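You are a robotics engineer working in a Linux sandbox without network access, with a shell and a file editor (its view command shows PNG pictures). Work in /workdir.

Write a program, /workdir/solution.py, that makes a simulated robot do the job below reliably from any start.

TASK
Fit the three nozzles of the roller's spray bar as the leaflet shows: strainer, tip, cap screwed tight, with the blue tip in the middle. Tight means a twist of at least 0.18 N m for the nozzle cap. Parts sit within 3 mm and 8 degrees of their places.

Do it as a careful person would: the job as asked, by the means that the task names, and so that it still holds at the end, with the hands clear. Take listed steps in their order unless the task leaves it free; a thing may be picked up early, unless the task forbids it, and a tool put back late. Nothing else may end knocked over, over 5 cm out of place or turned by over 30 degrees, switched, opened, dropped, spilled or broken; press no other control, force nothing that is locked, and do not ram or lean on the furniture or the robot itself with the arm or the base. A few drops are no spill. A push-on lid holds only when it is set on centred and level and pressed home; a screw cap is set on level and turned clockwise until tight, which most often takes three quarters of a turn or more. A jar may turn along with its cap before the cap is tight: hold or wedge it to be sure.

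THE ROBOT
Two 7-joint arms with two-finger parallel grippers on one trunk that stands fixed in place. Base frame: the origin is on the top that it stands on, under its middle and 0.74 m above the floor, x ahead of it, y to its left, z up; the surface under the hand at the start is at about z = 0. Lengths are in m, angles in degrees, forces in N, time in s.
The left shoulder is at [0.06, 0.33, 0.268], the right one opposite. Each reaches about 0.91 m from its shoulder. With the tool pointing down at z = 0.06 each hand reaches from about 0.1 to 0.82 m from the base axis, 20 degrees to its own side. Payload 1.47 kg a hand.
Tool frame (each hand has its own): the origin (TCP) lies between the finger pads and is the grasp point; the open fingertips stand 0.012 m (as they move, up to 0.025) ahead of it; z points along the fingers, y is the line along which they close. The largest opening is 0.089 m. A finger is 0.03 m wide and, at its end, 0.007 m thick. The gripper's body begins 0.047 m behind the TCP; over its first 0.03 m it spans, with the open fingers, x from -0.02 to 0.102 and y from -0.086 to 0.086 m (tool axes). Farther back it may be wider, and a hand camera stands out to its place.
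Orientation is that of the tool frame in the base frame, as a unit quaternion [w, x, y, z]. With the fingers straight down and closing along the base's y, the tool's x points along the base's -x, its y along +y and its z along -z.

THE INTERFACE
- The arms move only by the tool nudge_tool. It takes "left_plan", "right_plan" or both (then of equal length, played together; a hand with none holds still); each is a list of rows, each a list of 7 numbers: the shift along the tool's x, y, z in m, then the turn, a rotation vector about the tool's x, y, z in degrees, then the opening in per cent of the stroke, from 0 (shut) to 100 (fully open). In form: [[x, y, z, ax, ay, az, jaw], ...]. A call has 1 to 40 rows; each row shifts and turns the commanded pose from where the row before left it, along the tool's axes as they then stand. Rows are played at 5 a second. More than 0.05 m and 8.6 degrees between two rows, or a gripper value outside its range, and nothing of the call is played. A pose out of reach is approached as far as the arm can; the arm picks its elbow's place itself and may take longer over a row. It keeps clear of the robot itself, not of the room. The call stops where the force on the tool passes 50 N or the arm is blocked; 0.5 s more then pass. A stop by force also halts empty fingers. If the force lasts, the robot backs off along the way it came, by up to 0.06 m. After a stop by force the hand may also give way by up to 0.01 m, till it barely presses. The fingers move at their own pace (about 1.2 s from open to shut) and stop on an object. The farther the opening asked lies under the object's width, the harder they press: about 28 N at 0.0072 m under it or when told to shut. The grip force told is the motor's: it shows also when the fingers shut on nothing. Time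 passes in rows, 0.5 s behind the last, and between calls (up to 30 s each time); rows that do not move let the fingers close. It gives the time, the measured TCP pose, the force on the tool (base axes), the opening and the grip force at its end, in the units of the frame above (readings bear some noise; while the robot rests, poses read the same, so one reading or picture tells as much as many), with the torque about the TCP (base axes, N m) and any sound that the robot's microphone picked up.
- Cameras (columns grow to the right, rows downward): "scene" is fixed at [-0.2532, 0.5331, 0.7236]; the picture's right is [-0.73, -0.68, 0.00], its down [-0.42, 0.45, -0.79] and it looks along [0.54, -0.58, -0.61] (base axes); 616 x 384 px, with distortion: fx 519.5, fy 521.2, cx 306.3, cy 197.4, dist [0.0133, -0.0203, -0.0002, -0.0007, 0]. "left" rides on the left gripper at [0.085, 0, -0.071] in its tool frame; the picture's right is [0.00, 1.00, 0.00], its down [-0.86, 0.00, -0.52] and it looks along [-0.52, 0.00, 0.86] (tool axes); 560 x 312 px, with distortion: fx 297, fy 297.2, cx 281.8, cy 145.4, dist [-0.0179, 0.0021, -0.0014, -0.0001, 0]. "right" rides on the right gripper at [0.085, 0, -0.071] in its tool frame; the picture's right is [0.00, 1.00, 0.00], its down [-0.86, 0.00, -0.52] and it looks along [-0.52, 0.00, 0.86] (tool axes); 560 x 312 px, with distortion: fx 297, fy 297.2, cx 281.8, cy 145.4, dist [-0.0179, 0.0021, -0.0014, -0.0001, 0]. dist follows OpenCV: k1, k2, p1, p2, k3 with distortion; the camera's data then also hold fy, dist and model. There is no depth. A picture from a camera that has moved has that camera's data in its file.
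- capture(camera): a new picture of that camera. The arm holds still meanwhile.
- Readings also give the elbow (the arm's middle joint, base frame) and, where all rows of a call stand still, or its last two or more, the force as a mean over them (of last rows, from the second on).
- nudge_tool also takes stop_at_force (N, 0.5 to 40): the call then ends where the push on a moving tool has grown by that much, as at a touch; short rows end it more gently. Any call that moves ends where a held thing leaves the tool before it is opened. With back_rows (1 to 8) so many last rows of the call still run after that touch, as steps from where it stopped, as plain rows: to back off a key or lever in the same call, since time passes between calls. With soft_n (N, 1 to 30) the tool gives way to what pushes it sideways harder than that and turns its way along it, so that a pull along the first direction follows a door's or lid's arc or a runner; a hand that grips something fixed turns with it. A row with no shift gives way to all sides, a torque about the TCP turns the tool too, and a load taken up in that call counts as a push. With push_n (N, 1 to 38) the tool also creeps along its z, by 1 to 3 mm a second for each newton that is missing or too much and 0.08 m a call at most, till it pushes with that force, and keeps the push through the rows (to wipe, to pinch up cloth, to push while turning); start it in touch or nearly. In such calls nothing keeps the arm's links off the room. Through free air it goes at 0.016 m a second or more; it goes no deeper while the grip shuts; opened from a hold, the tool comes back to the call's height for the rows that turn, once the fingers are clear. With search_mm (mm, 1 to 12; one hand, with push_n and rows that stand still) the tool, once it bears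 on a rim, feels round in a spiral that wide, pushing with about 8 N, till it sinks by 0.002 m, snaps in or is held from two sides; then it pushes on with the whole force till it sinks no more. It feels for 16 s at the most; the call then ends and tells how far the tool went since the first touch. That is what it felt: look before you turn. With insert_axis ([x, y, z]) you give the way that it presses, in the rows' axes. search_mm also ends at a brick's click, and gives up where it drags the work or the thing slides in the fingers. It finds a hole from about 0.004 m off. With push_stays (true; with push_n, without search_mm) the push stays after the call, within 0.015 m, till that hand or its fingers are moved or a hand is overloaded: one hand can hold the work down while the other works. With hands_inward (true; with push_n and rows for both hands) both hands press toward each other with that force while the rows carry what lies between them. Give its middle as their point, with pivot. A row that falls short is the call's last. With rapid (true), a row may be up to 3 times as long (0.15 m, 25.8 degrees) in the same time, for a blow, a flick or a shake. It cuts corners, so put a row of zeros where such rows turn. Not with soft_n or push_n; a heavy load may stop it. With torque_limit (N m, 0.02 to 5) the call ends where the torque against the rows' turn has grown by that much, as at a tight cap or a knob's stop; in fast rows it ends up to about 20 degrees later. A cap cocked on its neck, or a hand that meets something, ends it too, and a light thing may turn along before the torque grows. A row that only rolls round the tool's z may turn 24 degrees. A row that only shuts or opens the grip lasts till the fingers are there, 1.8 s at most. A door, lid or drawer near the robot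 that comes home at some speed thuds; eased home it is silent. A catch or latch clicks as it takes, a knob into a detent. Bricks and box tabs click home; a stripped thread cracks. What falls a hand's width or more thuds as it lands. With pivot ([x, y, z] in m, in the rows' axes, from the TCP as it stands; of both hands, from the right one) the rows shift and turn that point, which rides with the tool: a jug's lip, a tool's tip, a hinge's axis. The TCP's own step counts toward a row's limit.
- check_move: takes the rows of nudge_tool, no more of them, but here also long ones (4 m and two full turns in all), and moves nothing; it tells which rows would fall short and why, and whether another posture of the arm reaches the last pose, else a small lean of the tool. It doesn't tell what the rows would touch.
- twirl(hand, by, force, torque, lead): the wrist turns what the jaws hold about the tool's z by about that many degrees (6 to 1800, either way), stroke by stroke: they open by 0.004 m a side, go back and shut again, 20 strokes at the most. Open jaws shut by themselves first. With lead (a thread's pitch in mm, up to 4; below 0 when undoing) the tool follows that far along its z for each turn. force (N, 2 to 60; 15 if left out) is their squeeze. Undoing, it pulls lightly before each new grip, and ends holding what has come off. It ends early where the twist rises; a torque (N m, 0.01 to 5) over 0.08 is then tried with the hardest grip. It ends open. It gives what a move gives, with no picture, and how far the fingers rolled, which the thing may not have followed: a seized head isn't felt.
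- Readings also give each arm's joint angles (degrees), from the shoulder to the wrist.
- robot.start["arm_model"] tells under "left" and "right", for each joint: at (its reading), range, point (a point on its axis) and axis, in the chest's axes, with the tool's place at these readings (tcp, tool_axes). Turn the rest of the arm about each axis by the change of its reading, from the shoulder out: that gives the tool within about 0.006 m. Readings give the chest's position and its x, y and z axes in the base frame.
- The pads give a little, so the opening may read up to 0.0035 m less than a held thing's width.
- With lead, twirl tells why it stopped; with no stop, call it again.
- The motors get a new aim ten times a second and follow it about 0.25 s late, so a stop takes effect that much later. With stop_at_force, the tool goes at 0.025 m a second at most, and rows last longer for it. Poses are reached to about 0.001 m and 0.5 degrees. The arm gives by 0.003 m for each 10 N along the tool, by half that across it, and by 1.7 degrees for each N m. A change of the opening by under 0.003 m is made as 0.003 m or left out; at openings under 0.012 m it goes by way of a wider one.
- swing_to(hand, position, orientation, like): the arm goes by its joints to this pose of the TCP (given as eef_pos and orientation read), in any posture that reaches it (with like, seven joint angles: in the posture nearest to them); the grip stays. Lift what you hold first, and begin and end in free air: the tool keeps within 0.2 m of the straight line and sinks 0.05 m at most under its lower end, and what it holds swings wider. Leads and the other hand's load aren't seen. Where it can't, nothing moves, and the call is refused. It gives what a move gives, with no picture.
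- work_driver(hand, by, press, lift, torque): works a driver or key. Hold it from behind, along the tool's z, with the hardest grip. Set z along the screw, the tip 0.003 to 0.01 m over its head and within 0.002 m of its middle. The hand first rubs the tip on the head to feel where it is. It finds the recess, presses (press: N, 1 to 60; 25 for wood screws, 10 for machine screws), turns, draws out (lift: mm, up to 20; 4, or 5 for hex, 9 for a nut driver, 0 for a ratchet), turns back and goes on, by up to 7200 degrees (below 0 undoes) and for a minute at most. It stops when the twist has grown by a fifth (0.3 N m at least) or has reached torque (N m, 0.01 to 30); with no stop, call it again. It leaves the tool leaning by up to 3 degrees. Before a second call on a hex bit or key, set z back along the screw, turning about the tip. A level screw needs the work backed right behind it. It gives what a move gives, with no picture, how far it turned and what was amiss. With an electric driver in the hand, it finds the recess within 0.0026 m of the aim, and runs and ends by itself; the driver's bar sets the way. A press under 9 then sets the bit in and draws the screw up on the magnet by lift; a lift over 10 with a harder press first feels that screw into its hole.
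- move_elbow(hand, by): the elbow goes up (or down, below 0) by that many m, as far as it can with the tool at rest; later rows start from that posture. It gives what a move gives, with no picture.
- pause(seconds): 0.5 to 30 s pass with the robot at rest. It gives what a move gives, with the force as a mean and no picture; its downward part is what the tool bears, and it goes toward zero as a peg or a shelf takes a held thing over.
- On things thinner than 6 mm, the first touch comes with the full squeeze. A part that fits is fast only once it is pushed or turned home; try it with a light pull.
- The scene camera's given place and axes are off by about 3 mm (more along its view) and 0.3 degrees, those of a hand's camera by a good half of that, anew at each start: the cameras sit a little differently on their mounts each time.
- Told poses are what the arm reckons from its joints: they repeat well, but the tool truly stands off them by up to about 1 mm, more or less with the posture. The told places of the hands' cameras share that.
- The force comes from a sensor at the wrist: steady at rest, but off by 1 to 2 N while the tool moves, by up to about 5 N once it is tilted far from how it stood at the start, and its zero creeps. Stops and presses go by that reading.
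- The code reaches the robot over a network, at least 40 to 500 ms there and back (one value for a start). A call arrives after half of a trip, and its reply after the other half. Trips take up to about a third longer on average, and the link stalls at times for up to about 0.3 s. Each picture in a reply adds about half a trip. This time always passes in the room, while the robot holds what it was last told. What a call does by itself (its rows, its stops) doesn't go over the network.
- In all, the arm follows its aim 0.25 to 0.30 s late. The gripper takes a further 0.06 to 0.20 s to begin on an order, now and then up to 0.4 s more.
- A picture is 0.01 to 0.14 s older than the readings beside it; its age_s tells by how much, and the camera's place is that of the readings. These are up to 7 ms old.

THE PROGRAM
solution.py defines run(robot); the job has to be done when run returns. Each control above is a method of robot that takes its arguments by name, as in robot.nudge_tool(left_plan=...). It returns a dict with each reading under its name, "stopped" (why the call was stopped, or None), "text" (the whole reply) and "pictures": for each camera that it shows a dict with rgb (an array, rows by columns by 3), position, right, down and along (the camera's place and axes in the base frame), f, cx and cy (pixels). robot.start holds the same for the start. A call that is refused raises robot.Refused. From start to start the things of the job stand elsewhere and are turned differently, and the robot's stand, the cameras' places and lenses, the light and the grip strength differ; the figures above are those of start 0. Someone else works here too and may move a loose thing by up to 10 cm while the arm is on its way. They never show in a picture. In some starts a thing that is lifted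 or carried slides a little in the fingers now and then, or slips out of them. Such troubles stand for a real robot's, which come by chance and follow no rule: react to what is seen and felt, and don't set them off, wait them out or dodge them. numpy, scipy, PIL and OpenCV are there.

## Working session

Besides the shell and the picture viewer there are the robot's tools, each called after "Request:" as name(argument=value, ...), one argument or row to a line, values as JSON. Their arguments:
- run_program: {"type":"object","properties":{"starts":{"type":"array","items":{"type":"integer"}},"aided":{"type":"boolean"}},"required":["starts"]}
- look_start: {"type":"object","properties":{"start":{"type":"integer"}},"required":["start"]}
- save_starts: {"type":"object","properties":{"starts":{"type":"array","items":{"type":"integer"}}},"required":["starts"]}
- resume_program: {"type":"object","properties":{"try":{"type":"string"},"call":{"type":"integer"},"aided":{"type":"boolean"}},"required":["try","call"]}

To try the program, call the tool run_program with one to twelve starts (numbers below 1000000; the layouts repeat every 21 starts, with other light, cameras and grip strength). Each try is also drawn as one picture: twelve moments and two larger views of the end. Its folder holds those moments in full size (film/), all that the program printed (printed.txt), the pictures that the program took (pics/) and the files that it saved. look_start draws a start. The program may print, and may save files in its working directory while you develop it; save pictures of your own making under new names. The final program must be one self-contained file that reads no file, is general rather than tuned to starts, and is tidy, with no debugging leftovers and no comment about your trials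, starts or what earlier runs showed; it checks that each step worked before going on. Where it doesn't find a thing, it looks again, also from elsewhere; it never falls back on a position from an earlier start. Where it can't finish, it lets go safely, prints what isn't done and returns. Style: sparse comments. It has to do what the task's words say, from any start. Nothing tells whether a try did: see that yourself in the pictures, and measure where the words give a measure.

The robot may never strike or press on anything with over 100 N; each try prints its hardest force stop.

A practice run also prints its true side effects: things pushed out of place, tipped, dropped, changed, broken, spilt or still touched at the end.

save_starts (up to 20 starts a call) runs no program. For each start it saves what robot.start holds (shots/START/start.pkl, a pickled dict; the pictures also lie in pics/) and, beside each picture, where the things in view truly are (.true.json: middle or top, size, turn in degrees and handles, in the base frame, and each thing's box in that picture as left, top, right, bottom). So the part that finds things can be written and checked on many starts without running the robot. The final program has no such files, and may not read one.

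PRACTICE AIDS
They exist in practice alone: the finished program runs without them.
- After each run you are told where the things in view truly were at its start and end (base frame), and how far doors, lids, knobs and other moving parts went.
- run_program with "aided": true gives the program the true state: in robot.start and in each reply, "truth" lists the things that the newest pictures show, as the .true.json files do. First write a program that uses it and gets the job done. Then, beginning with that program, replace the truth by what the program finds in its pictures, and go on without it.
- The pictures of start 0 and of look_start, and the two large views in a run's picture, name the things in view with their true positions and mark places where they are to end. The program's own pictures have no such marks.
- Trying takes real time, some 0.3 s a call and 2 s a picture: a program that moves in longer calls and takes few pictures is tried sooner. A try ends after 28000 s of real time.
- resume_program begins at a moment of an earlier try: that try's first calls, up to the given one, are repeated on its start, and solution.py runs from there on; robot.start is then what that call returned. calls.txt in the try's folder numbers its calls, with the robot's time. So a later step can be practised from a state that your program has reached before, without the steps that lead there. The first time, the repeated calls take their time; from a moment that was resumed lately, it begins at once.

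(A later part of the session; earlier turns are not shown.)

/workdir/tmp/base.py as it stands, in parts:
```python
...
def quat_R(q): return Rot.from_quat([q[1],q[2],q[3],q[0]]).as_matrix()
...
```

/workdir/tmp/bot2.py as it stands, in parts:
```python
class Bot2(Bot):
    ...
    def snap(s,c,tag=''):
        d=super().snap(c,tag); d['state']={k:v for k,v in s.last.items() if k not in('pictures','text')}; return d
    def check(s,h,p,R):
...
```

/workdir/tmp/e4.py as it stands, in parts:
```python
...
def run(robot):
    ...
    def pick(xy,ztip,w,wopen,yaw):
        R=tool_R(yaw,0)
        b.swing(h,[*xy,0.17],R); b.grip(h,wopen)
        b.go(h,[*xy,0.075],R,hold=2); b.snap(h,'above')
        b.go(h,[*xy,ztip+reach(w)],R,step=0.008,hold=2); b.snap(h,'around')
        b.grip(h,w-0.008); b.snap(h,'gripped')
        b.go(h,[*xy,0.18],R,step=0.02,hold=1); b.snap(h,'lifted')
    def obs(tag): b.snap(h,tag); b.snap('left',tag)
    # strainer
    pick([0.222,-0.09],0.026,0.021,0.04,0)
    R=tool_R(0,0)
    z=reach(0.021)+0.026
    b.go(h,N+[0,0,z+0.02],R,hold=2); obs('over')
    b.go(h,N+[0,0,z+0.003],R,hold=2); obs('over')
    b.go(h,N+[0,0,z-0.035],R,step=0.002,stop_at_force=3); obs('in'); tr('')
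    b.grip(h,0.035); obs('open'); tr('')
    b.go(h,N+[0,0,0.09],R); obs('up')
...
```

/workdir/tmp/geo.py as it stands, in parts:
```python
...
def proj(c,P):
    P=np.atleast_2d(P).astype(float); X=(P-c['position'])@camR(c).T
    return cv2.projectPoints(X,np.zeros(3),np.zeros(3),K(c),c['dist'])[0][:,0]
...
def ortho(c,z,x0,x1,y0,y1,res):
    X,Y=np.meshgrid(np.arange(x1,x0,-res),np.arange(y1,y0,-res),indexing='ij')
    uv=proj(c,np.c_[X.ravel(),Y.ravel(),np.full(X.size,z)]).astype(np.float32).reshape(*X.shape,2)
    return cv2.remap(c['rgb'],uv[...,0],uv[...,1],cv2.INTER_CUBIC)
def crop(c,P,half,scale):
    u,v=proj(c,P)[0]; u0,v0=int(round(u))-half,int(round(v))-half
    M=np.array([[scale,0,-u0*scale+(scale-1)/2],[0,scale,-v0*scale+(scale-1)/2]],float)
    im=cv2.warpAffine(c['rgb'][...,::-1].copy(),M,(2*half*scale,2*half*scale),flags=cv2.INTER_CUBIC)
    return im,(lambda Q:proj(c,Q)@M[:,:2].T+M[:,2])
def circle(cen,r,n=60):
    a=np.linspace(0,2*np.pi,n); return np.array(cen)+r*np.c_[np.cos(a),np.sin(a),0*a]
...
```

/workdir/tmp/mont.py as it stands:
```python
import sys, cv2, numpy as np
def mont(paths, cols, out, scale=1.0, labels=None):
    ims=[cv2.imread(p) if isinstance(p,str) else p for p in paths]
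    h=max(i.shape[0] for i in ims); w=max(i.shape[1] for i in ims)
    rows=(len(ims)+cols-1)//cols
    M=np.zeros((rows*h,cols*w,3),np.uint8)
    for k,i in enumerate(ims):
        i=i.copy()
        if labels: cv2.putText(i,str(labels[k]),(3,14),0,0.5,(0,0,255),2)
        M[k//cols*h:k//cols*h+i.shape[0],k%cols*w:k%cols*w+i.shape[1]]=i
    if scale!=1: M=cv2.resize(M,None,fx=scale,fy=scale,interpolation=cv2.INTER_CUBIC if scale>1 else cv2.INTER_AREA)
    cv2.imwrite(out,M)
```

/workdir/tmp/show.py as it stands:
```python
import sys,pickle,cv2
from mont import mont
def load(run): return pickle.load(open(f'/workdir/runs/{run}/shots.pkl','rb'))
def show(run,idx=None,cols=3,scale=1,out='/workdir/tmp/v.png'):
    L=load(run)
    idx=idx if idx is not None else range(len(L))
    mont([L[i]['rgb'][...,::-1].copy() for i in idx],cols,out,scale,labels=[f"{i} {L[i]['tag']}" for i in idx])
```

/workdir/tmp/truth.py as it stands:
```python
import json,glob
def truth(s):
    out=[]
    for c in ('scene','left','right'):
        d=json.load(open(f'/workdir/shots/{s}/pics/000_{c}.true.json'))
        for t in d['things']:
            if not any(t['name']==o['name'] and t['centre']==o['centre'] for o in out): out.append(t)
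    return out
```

```bash
cd /workdir/tmp; cat > t3.py <<'E'
import pickle,numpy as np
from truth import *
from base import *
for s in list(range(21))+[21,22,27,32,34]:
    d=pickle.load(open(f'../shots/{s}/start.pkl','rb'))
    T=truth(s); lf=[t for t in T if 'leaflet' in t['name']]
    o=''
    if lf:
        a=np.radians(lf[0]['yaw']+90); n=np.array([np.cos(a),np.sin(a)]); c=np.array(lf[0]['centre'][:2]); u=np.array([-n[1],n[0]])
        o='leaf %s %.0f bar~%s '%(c,np.degrees(a),(c-0.22*n).round(2))
        for t in T:
            if not any(k in t['name'] for k in('nozzle','tip','leaflet')):
                p=np.array(t['centre'][:2])-c; o+=' %s(%.2f,%.2f)%s'%(t['name'][-5:],p@u,p@n+0.22,t['size'] if s<3 else '')
    yw=[round(float(np.degrees(np.arctan2(*quat_R(d[h+'_orientation'])[[1,0],0]*-1)))) for h in('left','right')]
    print(s,np.round(d['left_eef_pos'],2),np.round(d['right_eef_pos'],2),yw,o)
    if s in(1,6,11,13,19,20): print('     ',np.round(d['left_joint angles']),np.round(d['right_joint angles']))
E
python t3.py
```

```text
0 [0.41 0.22 0.28] [ 0.38 -0.09  0.32] [0, 0] leaf [0.551 0.056] -3 bar~[0.33 0.07]  s box(0.42,0.31)[0.16, 0.11, 0.09]
1 [ 0.32 -0.04  0.37] [ 0.4  -0.42  0.37] [0, 0] leaf [0.583 0.001] 25 bar~[ 0.38 -0.09] 
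      [  54.   -5.    2.  100.    0.   85. -125.] [-55. -30.  29. 117.  14.  89. 150.]
2 [0.41 0.22 0.32] [ 0.37 -0.13  0.34] [0, 0] leaf [ 0.525 -0.116] 10 bar~[ 0.31 -0.15]  s box(0.50,0.45)[0.16, 0.11, 0.09]
3 [0.4  0.24 0.28] [ 0.39 -0.04  0.33] [0, 0] leaf [ 0.5   -0.002] -13 bar~[0.29 0.05]  s box(0.40,0.30)
4 [0.4  0.23 0.3 ] [ 0.38 -0.1   0.36] [0, 0] leaf [0.573 0.049] 14 bar~[ 0.36 -0.  ]  s box(0.34,0.40)
5 [0.38 0.09 0.38] [ 0.4  -0.24  0.3 ] [0, 0] leaf [ 0.539 -0.104] -7 bar~[ 0.32 -0.08] 
6 [ 0.39 -0.06  0.32] [ 0.43 -0.45  0.38] [0, 0] leaf [ 0.624 -0.051] 61 bar~[ 0.52 -0.24] 
      [  46.    6.    4.   95.   -0.   79. -130.] [-56. -20.  30. 109.  10.  89. 152.]
7 [0.45 0.41 0.32] [0.39 0.03 0.28] [0, 0] leaf [0.463 0.007] -8 bar~[0.25 0.04]  s box(0.44,0.36)
8 [0.41 0.44 0.33] [0.46 0.02 0.31] [0, 0] leaf [0.545 0.115] -7 bar~[0.33 0.14]  s box(0.47,0.28)
9 [0.46 0.03 0.34] [ 0.38 -0.26  0.31] [0, 0] leaf [ 0.512 -0.26 ] -11 bar~[ 0.3  -0.22]  s box(0.55,0.27)
10 [0.5  0.03 0.29] [ 0.36 -0.29  0.38] [0, 0] leaf [ 0.517 -0.2  ] -13 bar~[ 0.3  -0.15]  s box(0.54,0.25)
11 [0.38 0.51 0.34] [0.46 0.01 0.35] [0, 0] leaf [0.665 0.053] -44 bar~[0.51 0.21] 
      [-59. -23.  23. 120.   9.  82. 142.] [  33.   11.    8.   83.   -2.   86. -139.]
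12 [0.41 0.22 0.33] [ 0.46 -0.08  0.28] [0, 0] leaf [ 0.533 -0.138] 18 bar~[ 0.32 -0.21]  s box(0.44,0.50)
13 [0.4  0.5  0.33] [0.39 0.07 0.37] [0, 0] leaf [0.616 0.115] -61 bar~[0.51 0.31] 
      [-50. -20.  19. 119.   6.  81. 147.] [  47.    9.    4.   82.   -1.   89. -129.]
14 [0.46 0.   0.33] [ 0.41 -0.49  0.32] [0, 0] leaf [ 0.463 -0.242] -8 bar~[ 0.25 -0.21]  l can(-0.40,0.43)
15 [0.35 0.31 0.36] [ 0.32 -0.03  0.37] [0, 0] leaf [ 0.562 -0.085] -17 bar~[ 0.35 -0.02] 
16 [0.38 0.52 0.3 ] [0.32 0.05 0.38] [0, 0] leaf [0.527 0.09 ] -10 bar~[0.31 0.13]  s box(0.40,0.29)
17 [0.36 0.16 0.37] [ 0.36 -0.17  0.38] [0, 0] leaf [ 0.514 -0.133] -7 bar~[ 0.3  -0.11]  s box(0.46,0.27)
18 [0.42 0.42 0.33] [0.46 0.02 0.3 ] [0, 0] leaf [ 0.482 -0.059] -2 bar~[ 0.26 -0.05]  s box(0.49,0.39)
19 [ 0.38 -0.08  0.35] [ 0.36 -0.4   0.34] [0, 0] leaf [ 0.505 -0.096] 48 bar~[ 0.36 -0.26] 
      [  43.    9.   10.   86.   -2.   86. -128.] [-52. -40.  26. 129.  16.  87. 149.]
20 [0.36 0.41 0.38] [0.32 0.04 0.37] [0, 0] leaf [ 0.57  -0.019] -44 bar~[0.41 0.13] 
      [-57. -36.  27. 119.  16.  93. 147.] [  50.   -5.    5.   99.    0.   86. -125.]
21 [0.42 0.2  0.31] [ 0.37 -0.13  0.33] [0, 0] leaf [0.551 0.055] -3 bar~[0.33 0.07] 
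22 [ 0.32 -0.05  0.39] [ 0.38 -0.54  0.28] [0, 0] leaf [0.583 0.001] 25 bar~[ 0.38 -0.09] 
27 [ 0.39 -0.03  0.29] [ 0.36 -0.53  0.35] [0, 0] leaf [ 0.624 -0.051] 61 bar~[ 0.52 -0.24] 
32 [0.37 0.42 0.31] [0.46 0.02 0.36] [0, 0] leaf [0.665 0.053] -44 bar~[0.51 0.21] 
34 [0.38 0.52 0.35] [0.39 0.06 0.29] [0, 0] leaf [0.616 0.115] -61 bar~[0.51 0.31] 
```

```bash
cd /workdir/tmp; python -c "
from mont import *
S=[1,6,11,13,19,20]
mont([f'../shots/{s}/pics/000_{c}.png' for s in S for c in ('scene','left','right')],3,'v.png',0.8,[f'{s} {c}' for s in S for c in ('scene','left','right')])
"
```

```text
(no output)
```

View /workdir/tmp/v.png

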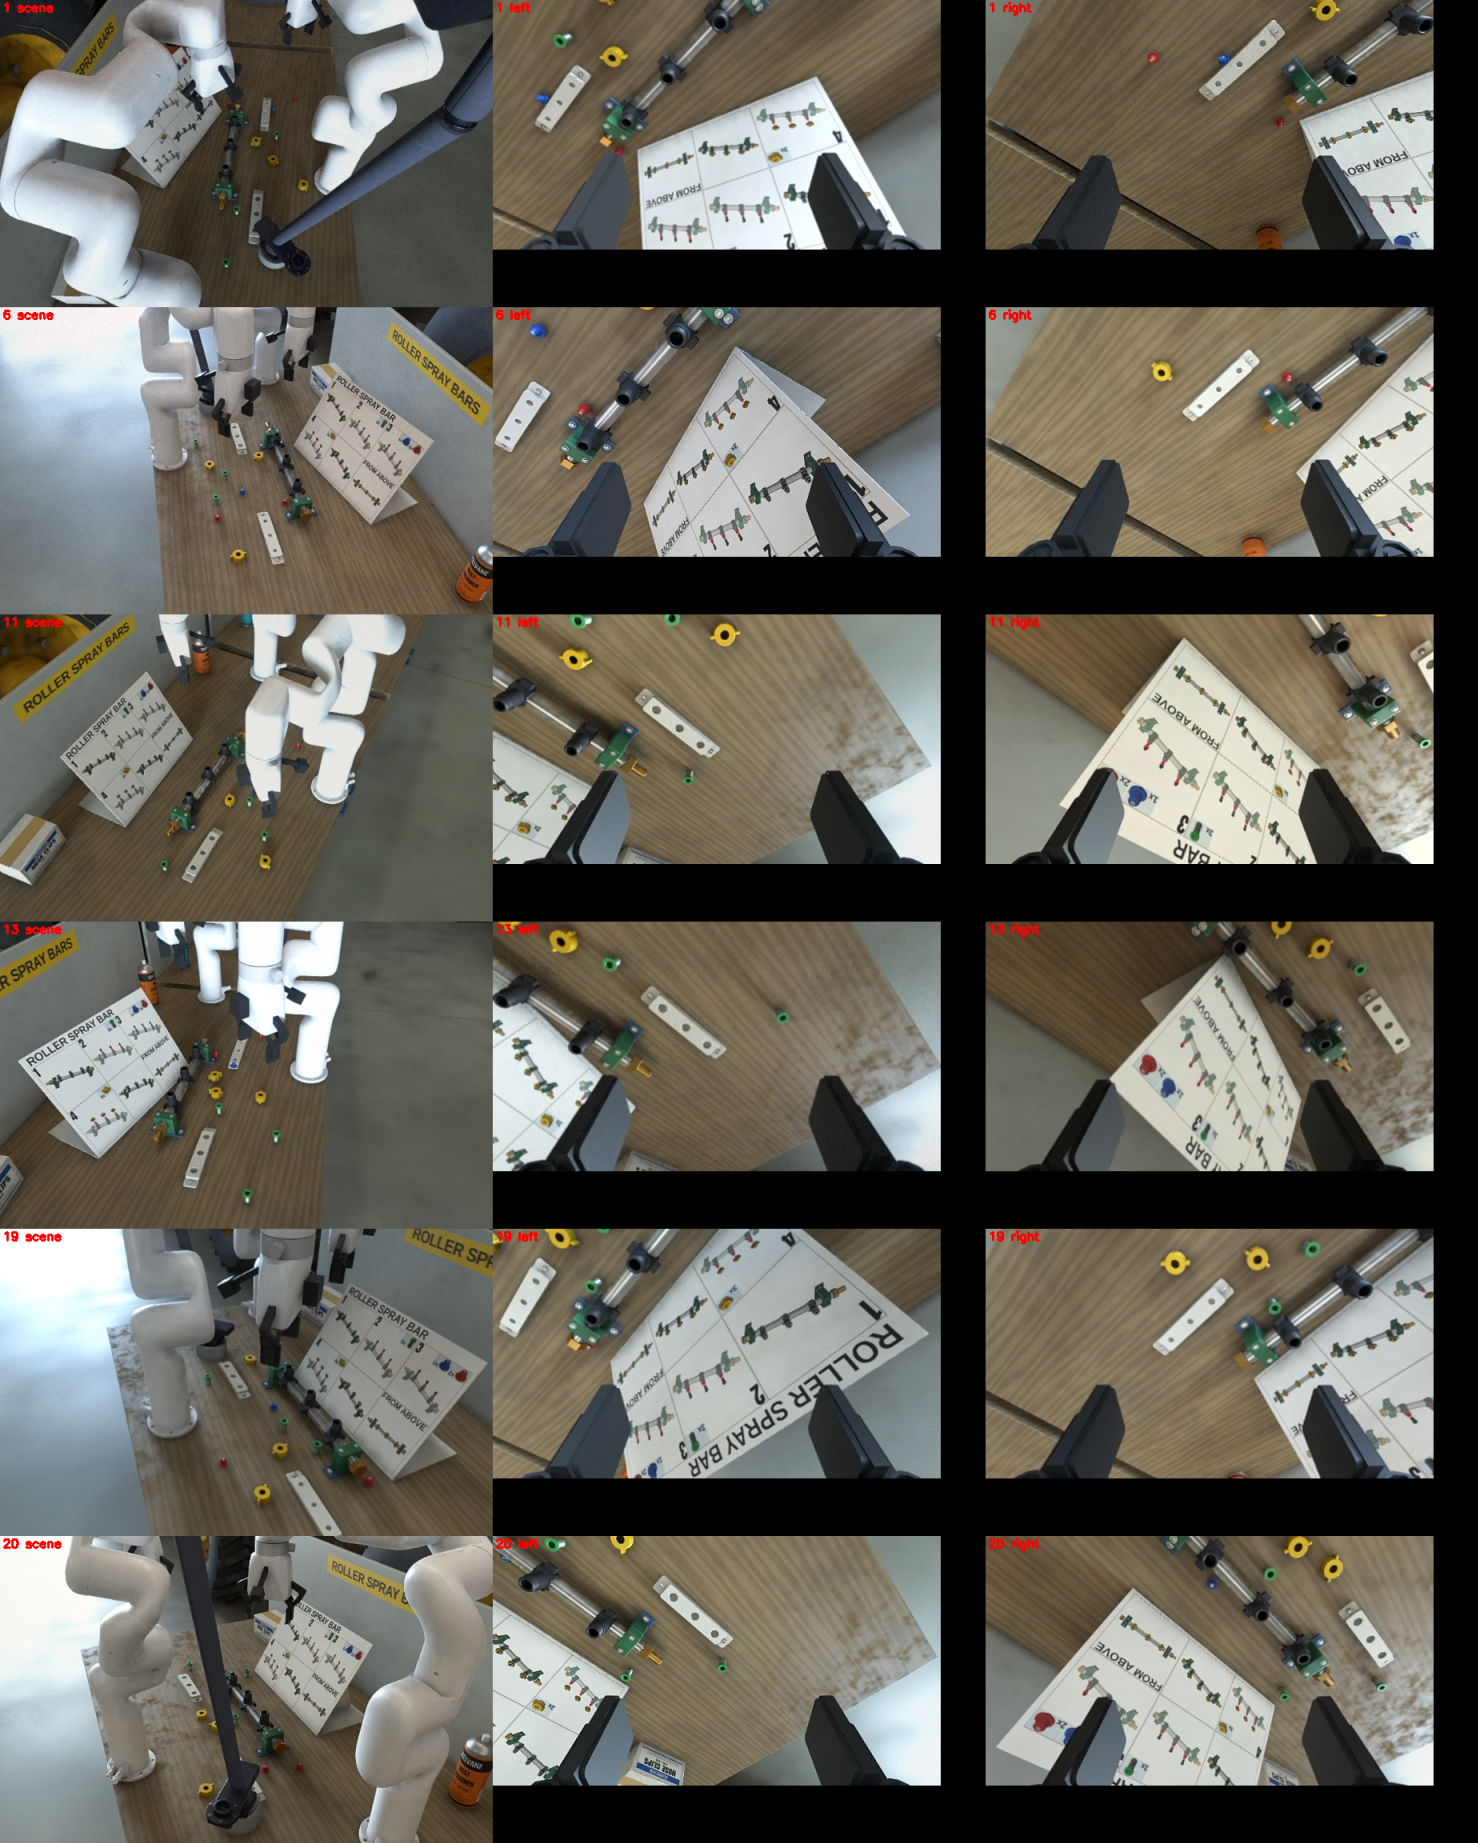

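```bash
cd /workdir/tmp; cat > t4.py <<'E'
import pickle,numpy as np,cv2,json
from truth import *
from geo import *
crops={k:[] for k in('strainer','red','blue','cap')}
for s in range(40):
    d=pickle.load(open(f'../shots/{s}/start.pkl','rb'))
    got=set()
    for cam in('left','right'):
        c=d['pictures'][cam]
        for t in json.load(open(f'../shots/{s}/pics/000_{cam}.true.json'))['things']:
            for k in crops:
                if k in t['name'] and k not in got:
                    u,v=proj(c,t['centre'])[0]
                    if 20<u<540 and 18<v<190:
                        im,_=crop(c,t['centre'],22,2); cv2.putText(im,str(s),(1,10),0,0.35,(255,255,255),1); crops[k].append(im); got.add(k)
ims=[]
for k in crops:
    L=crops[k][:40]; L+= [np.zeros_like(L[0])]*(-len(L)%20); ims+=L
mont(ims,20,'v.png')
E
python t4.py
```

```text
(no output)
```

View /workdir/tmp/v.png

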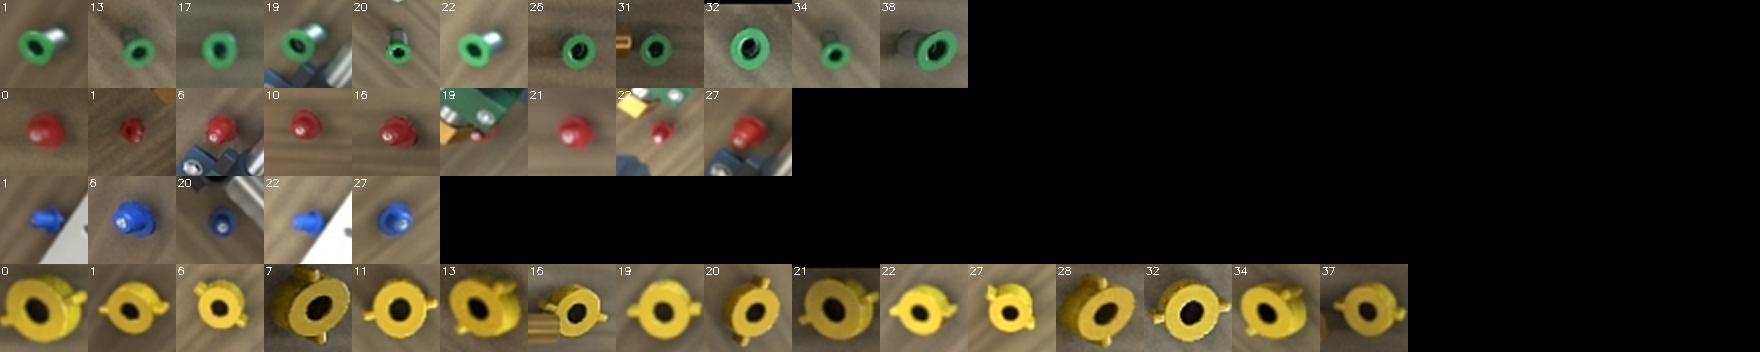

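```bash
cd /workdir/tmp; python -c "
from show import *
for r in ('004_start0','006_start0','007_start0','009_start0'):
    print(r,[(i,c['tag'],c['cam'],c['position'].round(2).tolist()) for i,c in enumerate(load(r))])
" | cut -c1-1500
```

```text
004_start0 [(0, 'leaf', 'right', [0.25, 0.05, 0.33]), (1, 'leaf', 'right', [0.38, -0.06, 0.27]), (2, 'leaf', 'right', [0.37, -0.06, 0.21]), (3, 'top', 'right', [0.25, -0.0, 0.45]), (4, '', 'scene', [-0.25, 0.53, 0.72]), (5, 'top', 'right', [0.07, -0.0, 0.3]), (6, 'tip', 'right', [0.15, 0.03, 0.14]), (7, 'strainer', 'right', [0.14, -0.09, 0.14]), (8, 'body', 'right', [0.26, -0.03, 0.22]), (9, 'body', 'right', [0.34, -0.03, 0.24])]
006_start0 [(0, 'tip', 'right', [0.45, -0.29, 0.14]), (1, 'tip', 'right', [0.49, -0.29, 0.1]), (2, 'tip', 'right', [0.51, -0.28, 0.07]), (3, 'tip', 'right', [0.52, -0.28, 0.03]), (4, 'bar', 'right', [0.24, 0.03, 0.34]), (5, 'bar', 'right', [0.29, 0.08, 0.34]), (6, 'bar', 'right', [0.36, 0.1, 0.34]), (7, 'bar', 'right', [0.43, 0.06, 0.34]), (8, 'bar', 'right', [0.45, -0.01, 0.34]), (9, 'bar', 'right', [0.43, -0.08, 0.34]), (10, 'bar', 'right', [0.36, -0.12, 0.34]), (11, 'bar', 'right', [0.19, -0.01, 0.32]), (12, 'bar', 'right', [0.23, -0.09, 0.21]), (13, 'bar', 'right', [0.23, 0.09, 0.21]), (14, 'post', 'right', [0.25, -0.04, 0.32]), (15, 'post', 'right', [0.38, -0.07, 0.4]), (16, 'post', 'right', [0.11, -0.19, 0.29]), (17, 'post', 'right', [0.11, -0.19, 0.29])]
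007_start0 [(0, 'obs', 'left', [0.5, 0.1, 0.19]), (1, 'above', 'right', [0.14, -0.09, 0.15]), (2, 'around', 'right', [0.14, -0.09, 0.12]), (3, 'gripped', 'right', [0.14, -0.09, 0.12]), (4, 'lifted', 'right', [0.14, -0.09, 0.25]), (5, 'over', 'right', [0.24, 0.0, 0.23]), (6, 'over', 'left', [0.5, 0.1, 0.19]), (7, 'over', 'right', [0.24, 0.0, 0.22]), (8, 'over', 'left', [0.5, 0.1, 0.19]), (9, 'in', 'right', [0.24, 0.0, 0.19]), (10, 'in', 'left', [0.5, 0.1, 0.19]), (11, 'open', 'right', [0.24, 0.0, 0.19]), (12, 'open', 'left', [0.5, 0.1, 0.19]), (13, 'up', 'right', [0.24, 0.0, 0.25]), (14, 'up', 'left', [0.5, 0.1, 0.19]), (15, 'above', 'right', [0.15, 0.03, 0.15]), (16, 'around', 'right', [0.15, 0.03, 0.11]), (17, 'gripped', 'right', [0.15, 0.03, 0.11]), (18, 'lifted', 'right', [0.14, 0.03, 0.25]), (19, 'over', 'right', [0.24, 0.0, 0.21]), (20, 'over', 'left', [0.5, 0.1, 0.19]), (21, 'in', 'right', [0.24, 0.0, 0.2]), (22, 'in', 'left', [0.5, 0.1, 0.19]), (23, 'open', 'right', [0.24, 0.0, 0.2]), (24, 'open', 'left', [0.5, 0.1, 0.19]), (25, 'up', 'right', [0.24, 0.0, 0.25]), (26, 'up', 'left', [0.5, 0.1, 0.19]), (27, 'above', 'right', [0.2, -0.01, 0.15]), (28, 'around', 'right', [0.2, -0.01, 0.1]), (29, 'gripped', 'right', [0.2, -0.01, 0.1]), (30, 'lifted', 'right', [0.2, -0.01, 0.25]), (31, 'over', 'right', [0.24, 0.0, 0.25]), (32, 'over', 'left', [0.5, 0.1, 0.19]), (33, 'over', 'right', [0.24, -0.0, 0.21]), (34, 'over', 'left', [0.5, 0.1, 0.19]), (35, 'in', 'right', [0.24, 0.0, 
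009_start0 [(0, 'above', 'left', [0.16, -0.09, 0.15]), (1, 'around', 'left', [0.16, -0.09, 0.1]), (2, 'gripped', 'left', [0.16, -0.09, 0.1]), (3, 'lifted', 'left', [0.16, -0.09, 0.18]), (4, 'over', 'left', [0.29, 0.08, 0.25]), (5, 'over', 'right', [0.43, -0.29, 0.2]), (6, 'over', 'left', [0.29, 0.08, 0.21]), (7, 'over', 'right', [0.44, -0.29, 0.2]), (8, 'in', 'left', [0.29, 0.08, 0.19]), (9, 'in', 'right', [0.44, -0.29, 0.2]), (10, 'turned', 'left', [0.26, 0.05, 0.18]), (11, 'turned', 'right', [0.44, -0.29, 0.2])]
```

```bash
cd /workdir/tmp; cat > g2.py <<'E'
from geo import *
A=load('004_start0');B=load('006_start0');C=load('007_start0');D=load('009_start0')
ims=[]
for c in (A[3],B[12],B[13],C[5],C[0],C[13],C[31],D[5],D[11]):
    ims.append(c['rgb'][...,::-1].copy())
mont(ims,3,'v.png',1.15)
E
python g2.py
```

```text
(no output)
```

View /workdir/tmp/v.png

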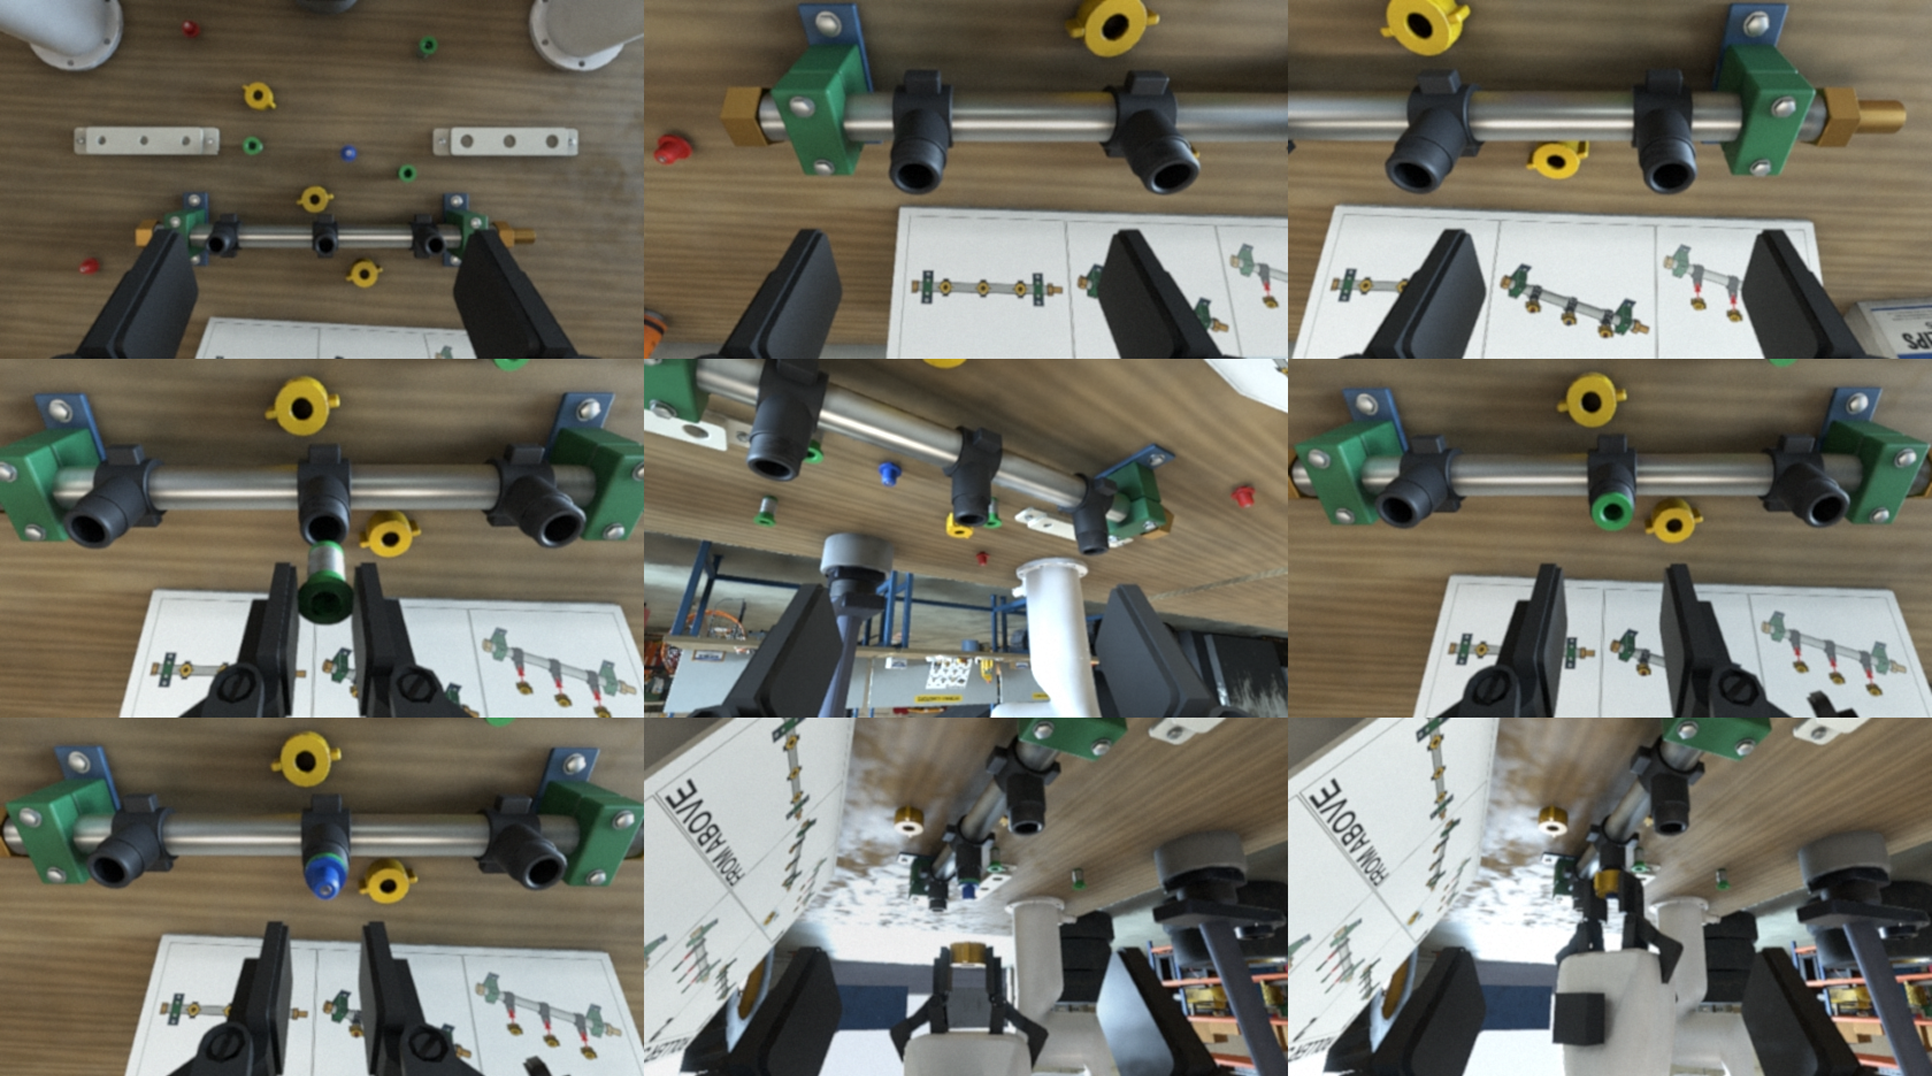

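```bash
cd /workdir/tmp; cat > g3.py <<'E'
from geo import *
A=load('004_start0');B=load('006_start0');C=load('007_start0');D=load('009_start0')
def og(c,z,x,y,hx,hy,res,step):
    im=ortho(c,z,x-hx,x+hx,y-hy,y+hy,res)[...,::-1]
    im=(255*(im/255.)**0.55).astype(np.uint8).copy()
    H,W=im.shape[:2]
    for k in np.arange(-40,41):
        a=int(round(H/2+k*step/res)); b=int(round(W/2+k*step/res))
        col=(0,0,255) if k==0 else (0,255,255)
        for j in np.arange(-40,41):
            cv2.circle(im,(int(round(W/2+j*step/res)),a),1,(0,0,255) if k*j==0 else col,-1)
    return im
r1=np.hstack([og(c,z,x,y,0.02,0.02,0.0001,0.005)[:400,:400] for c,z,x,y in((B[12],0.092,0.328,-0.114),(B[13],0.092,0.328,0.116),(A[9],0.092,0.33,0),(C[13],0.0955,0.328,0.001))])
r2=og(A[3],0.0,0.27,0,0.115,0.4,0.0005,0.02)[:460,:1600]
r3=np.hstack([og(c,z,0.329,y,0.06,0.08,0.0003,0.01)[:400,:533] for c,z,y in((B[12],0.062,-0.17),(B[13],0.062,0.17),(B[13],0.04,0.19))]+[np.zeros((400,1,3),np.uint8)])
cv2.imwrite('v.png',np.vstack([r1,r2,r3]))
E
python g3.py
```

```text
(no output)
```

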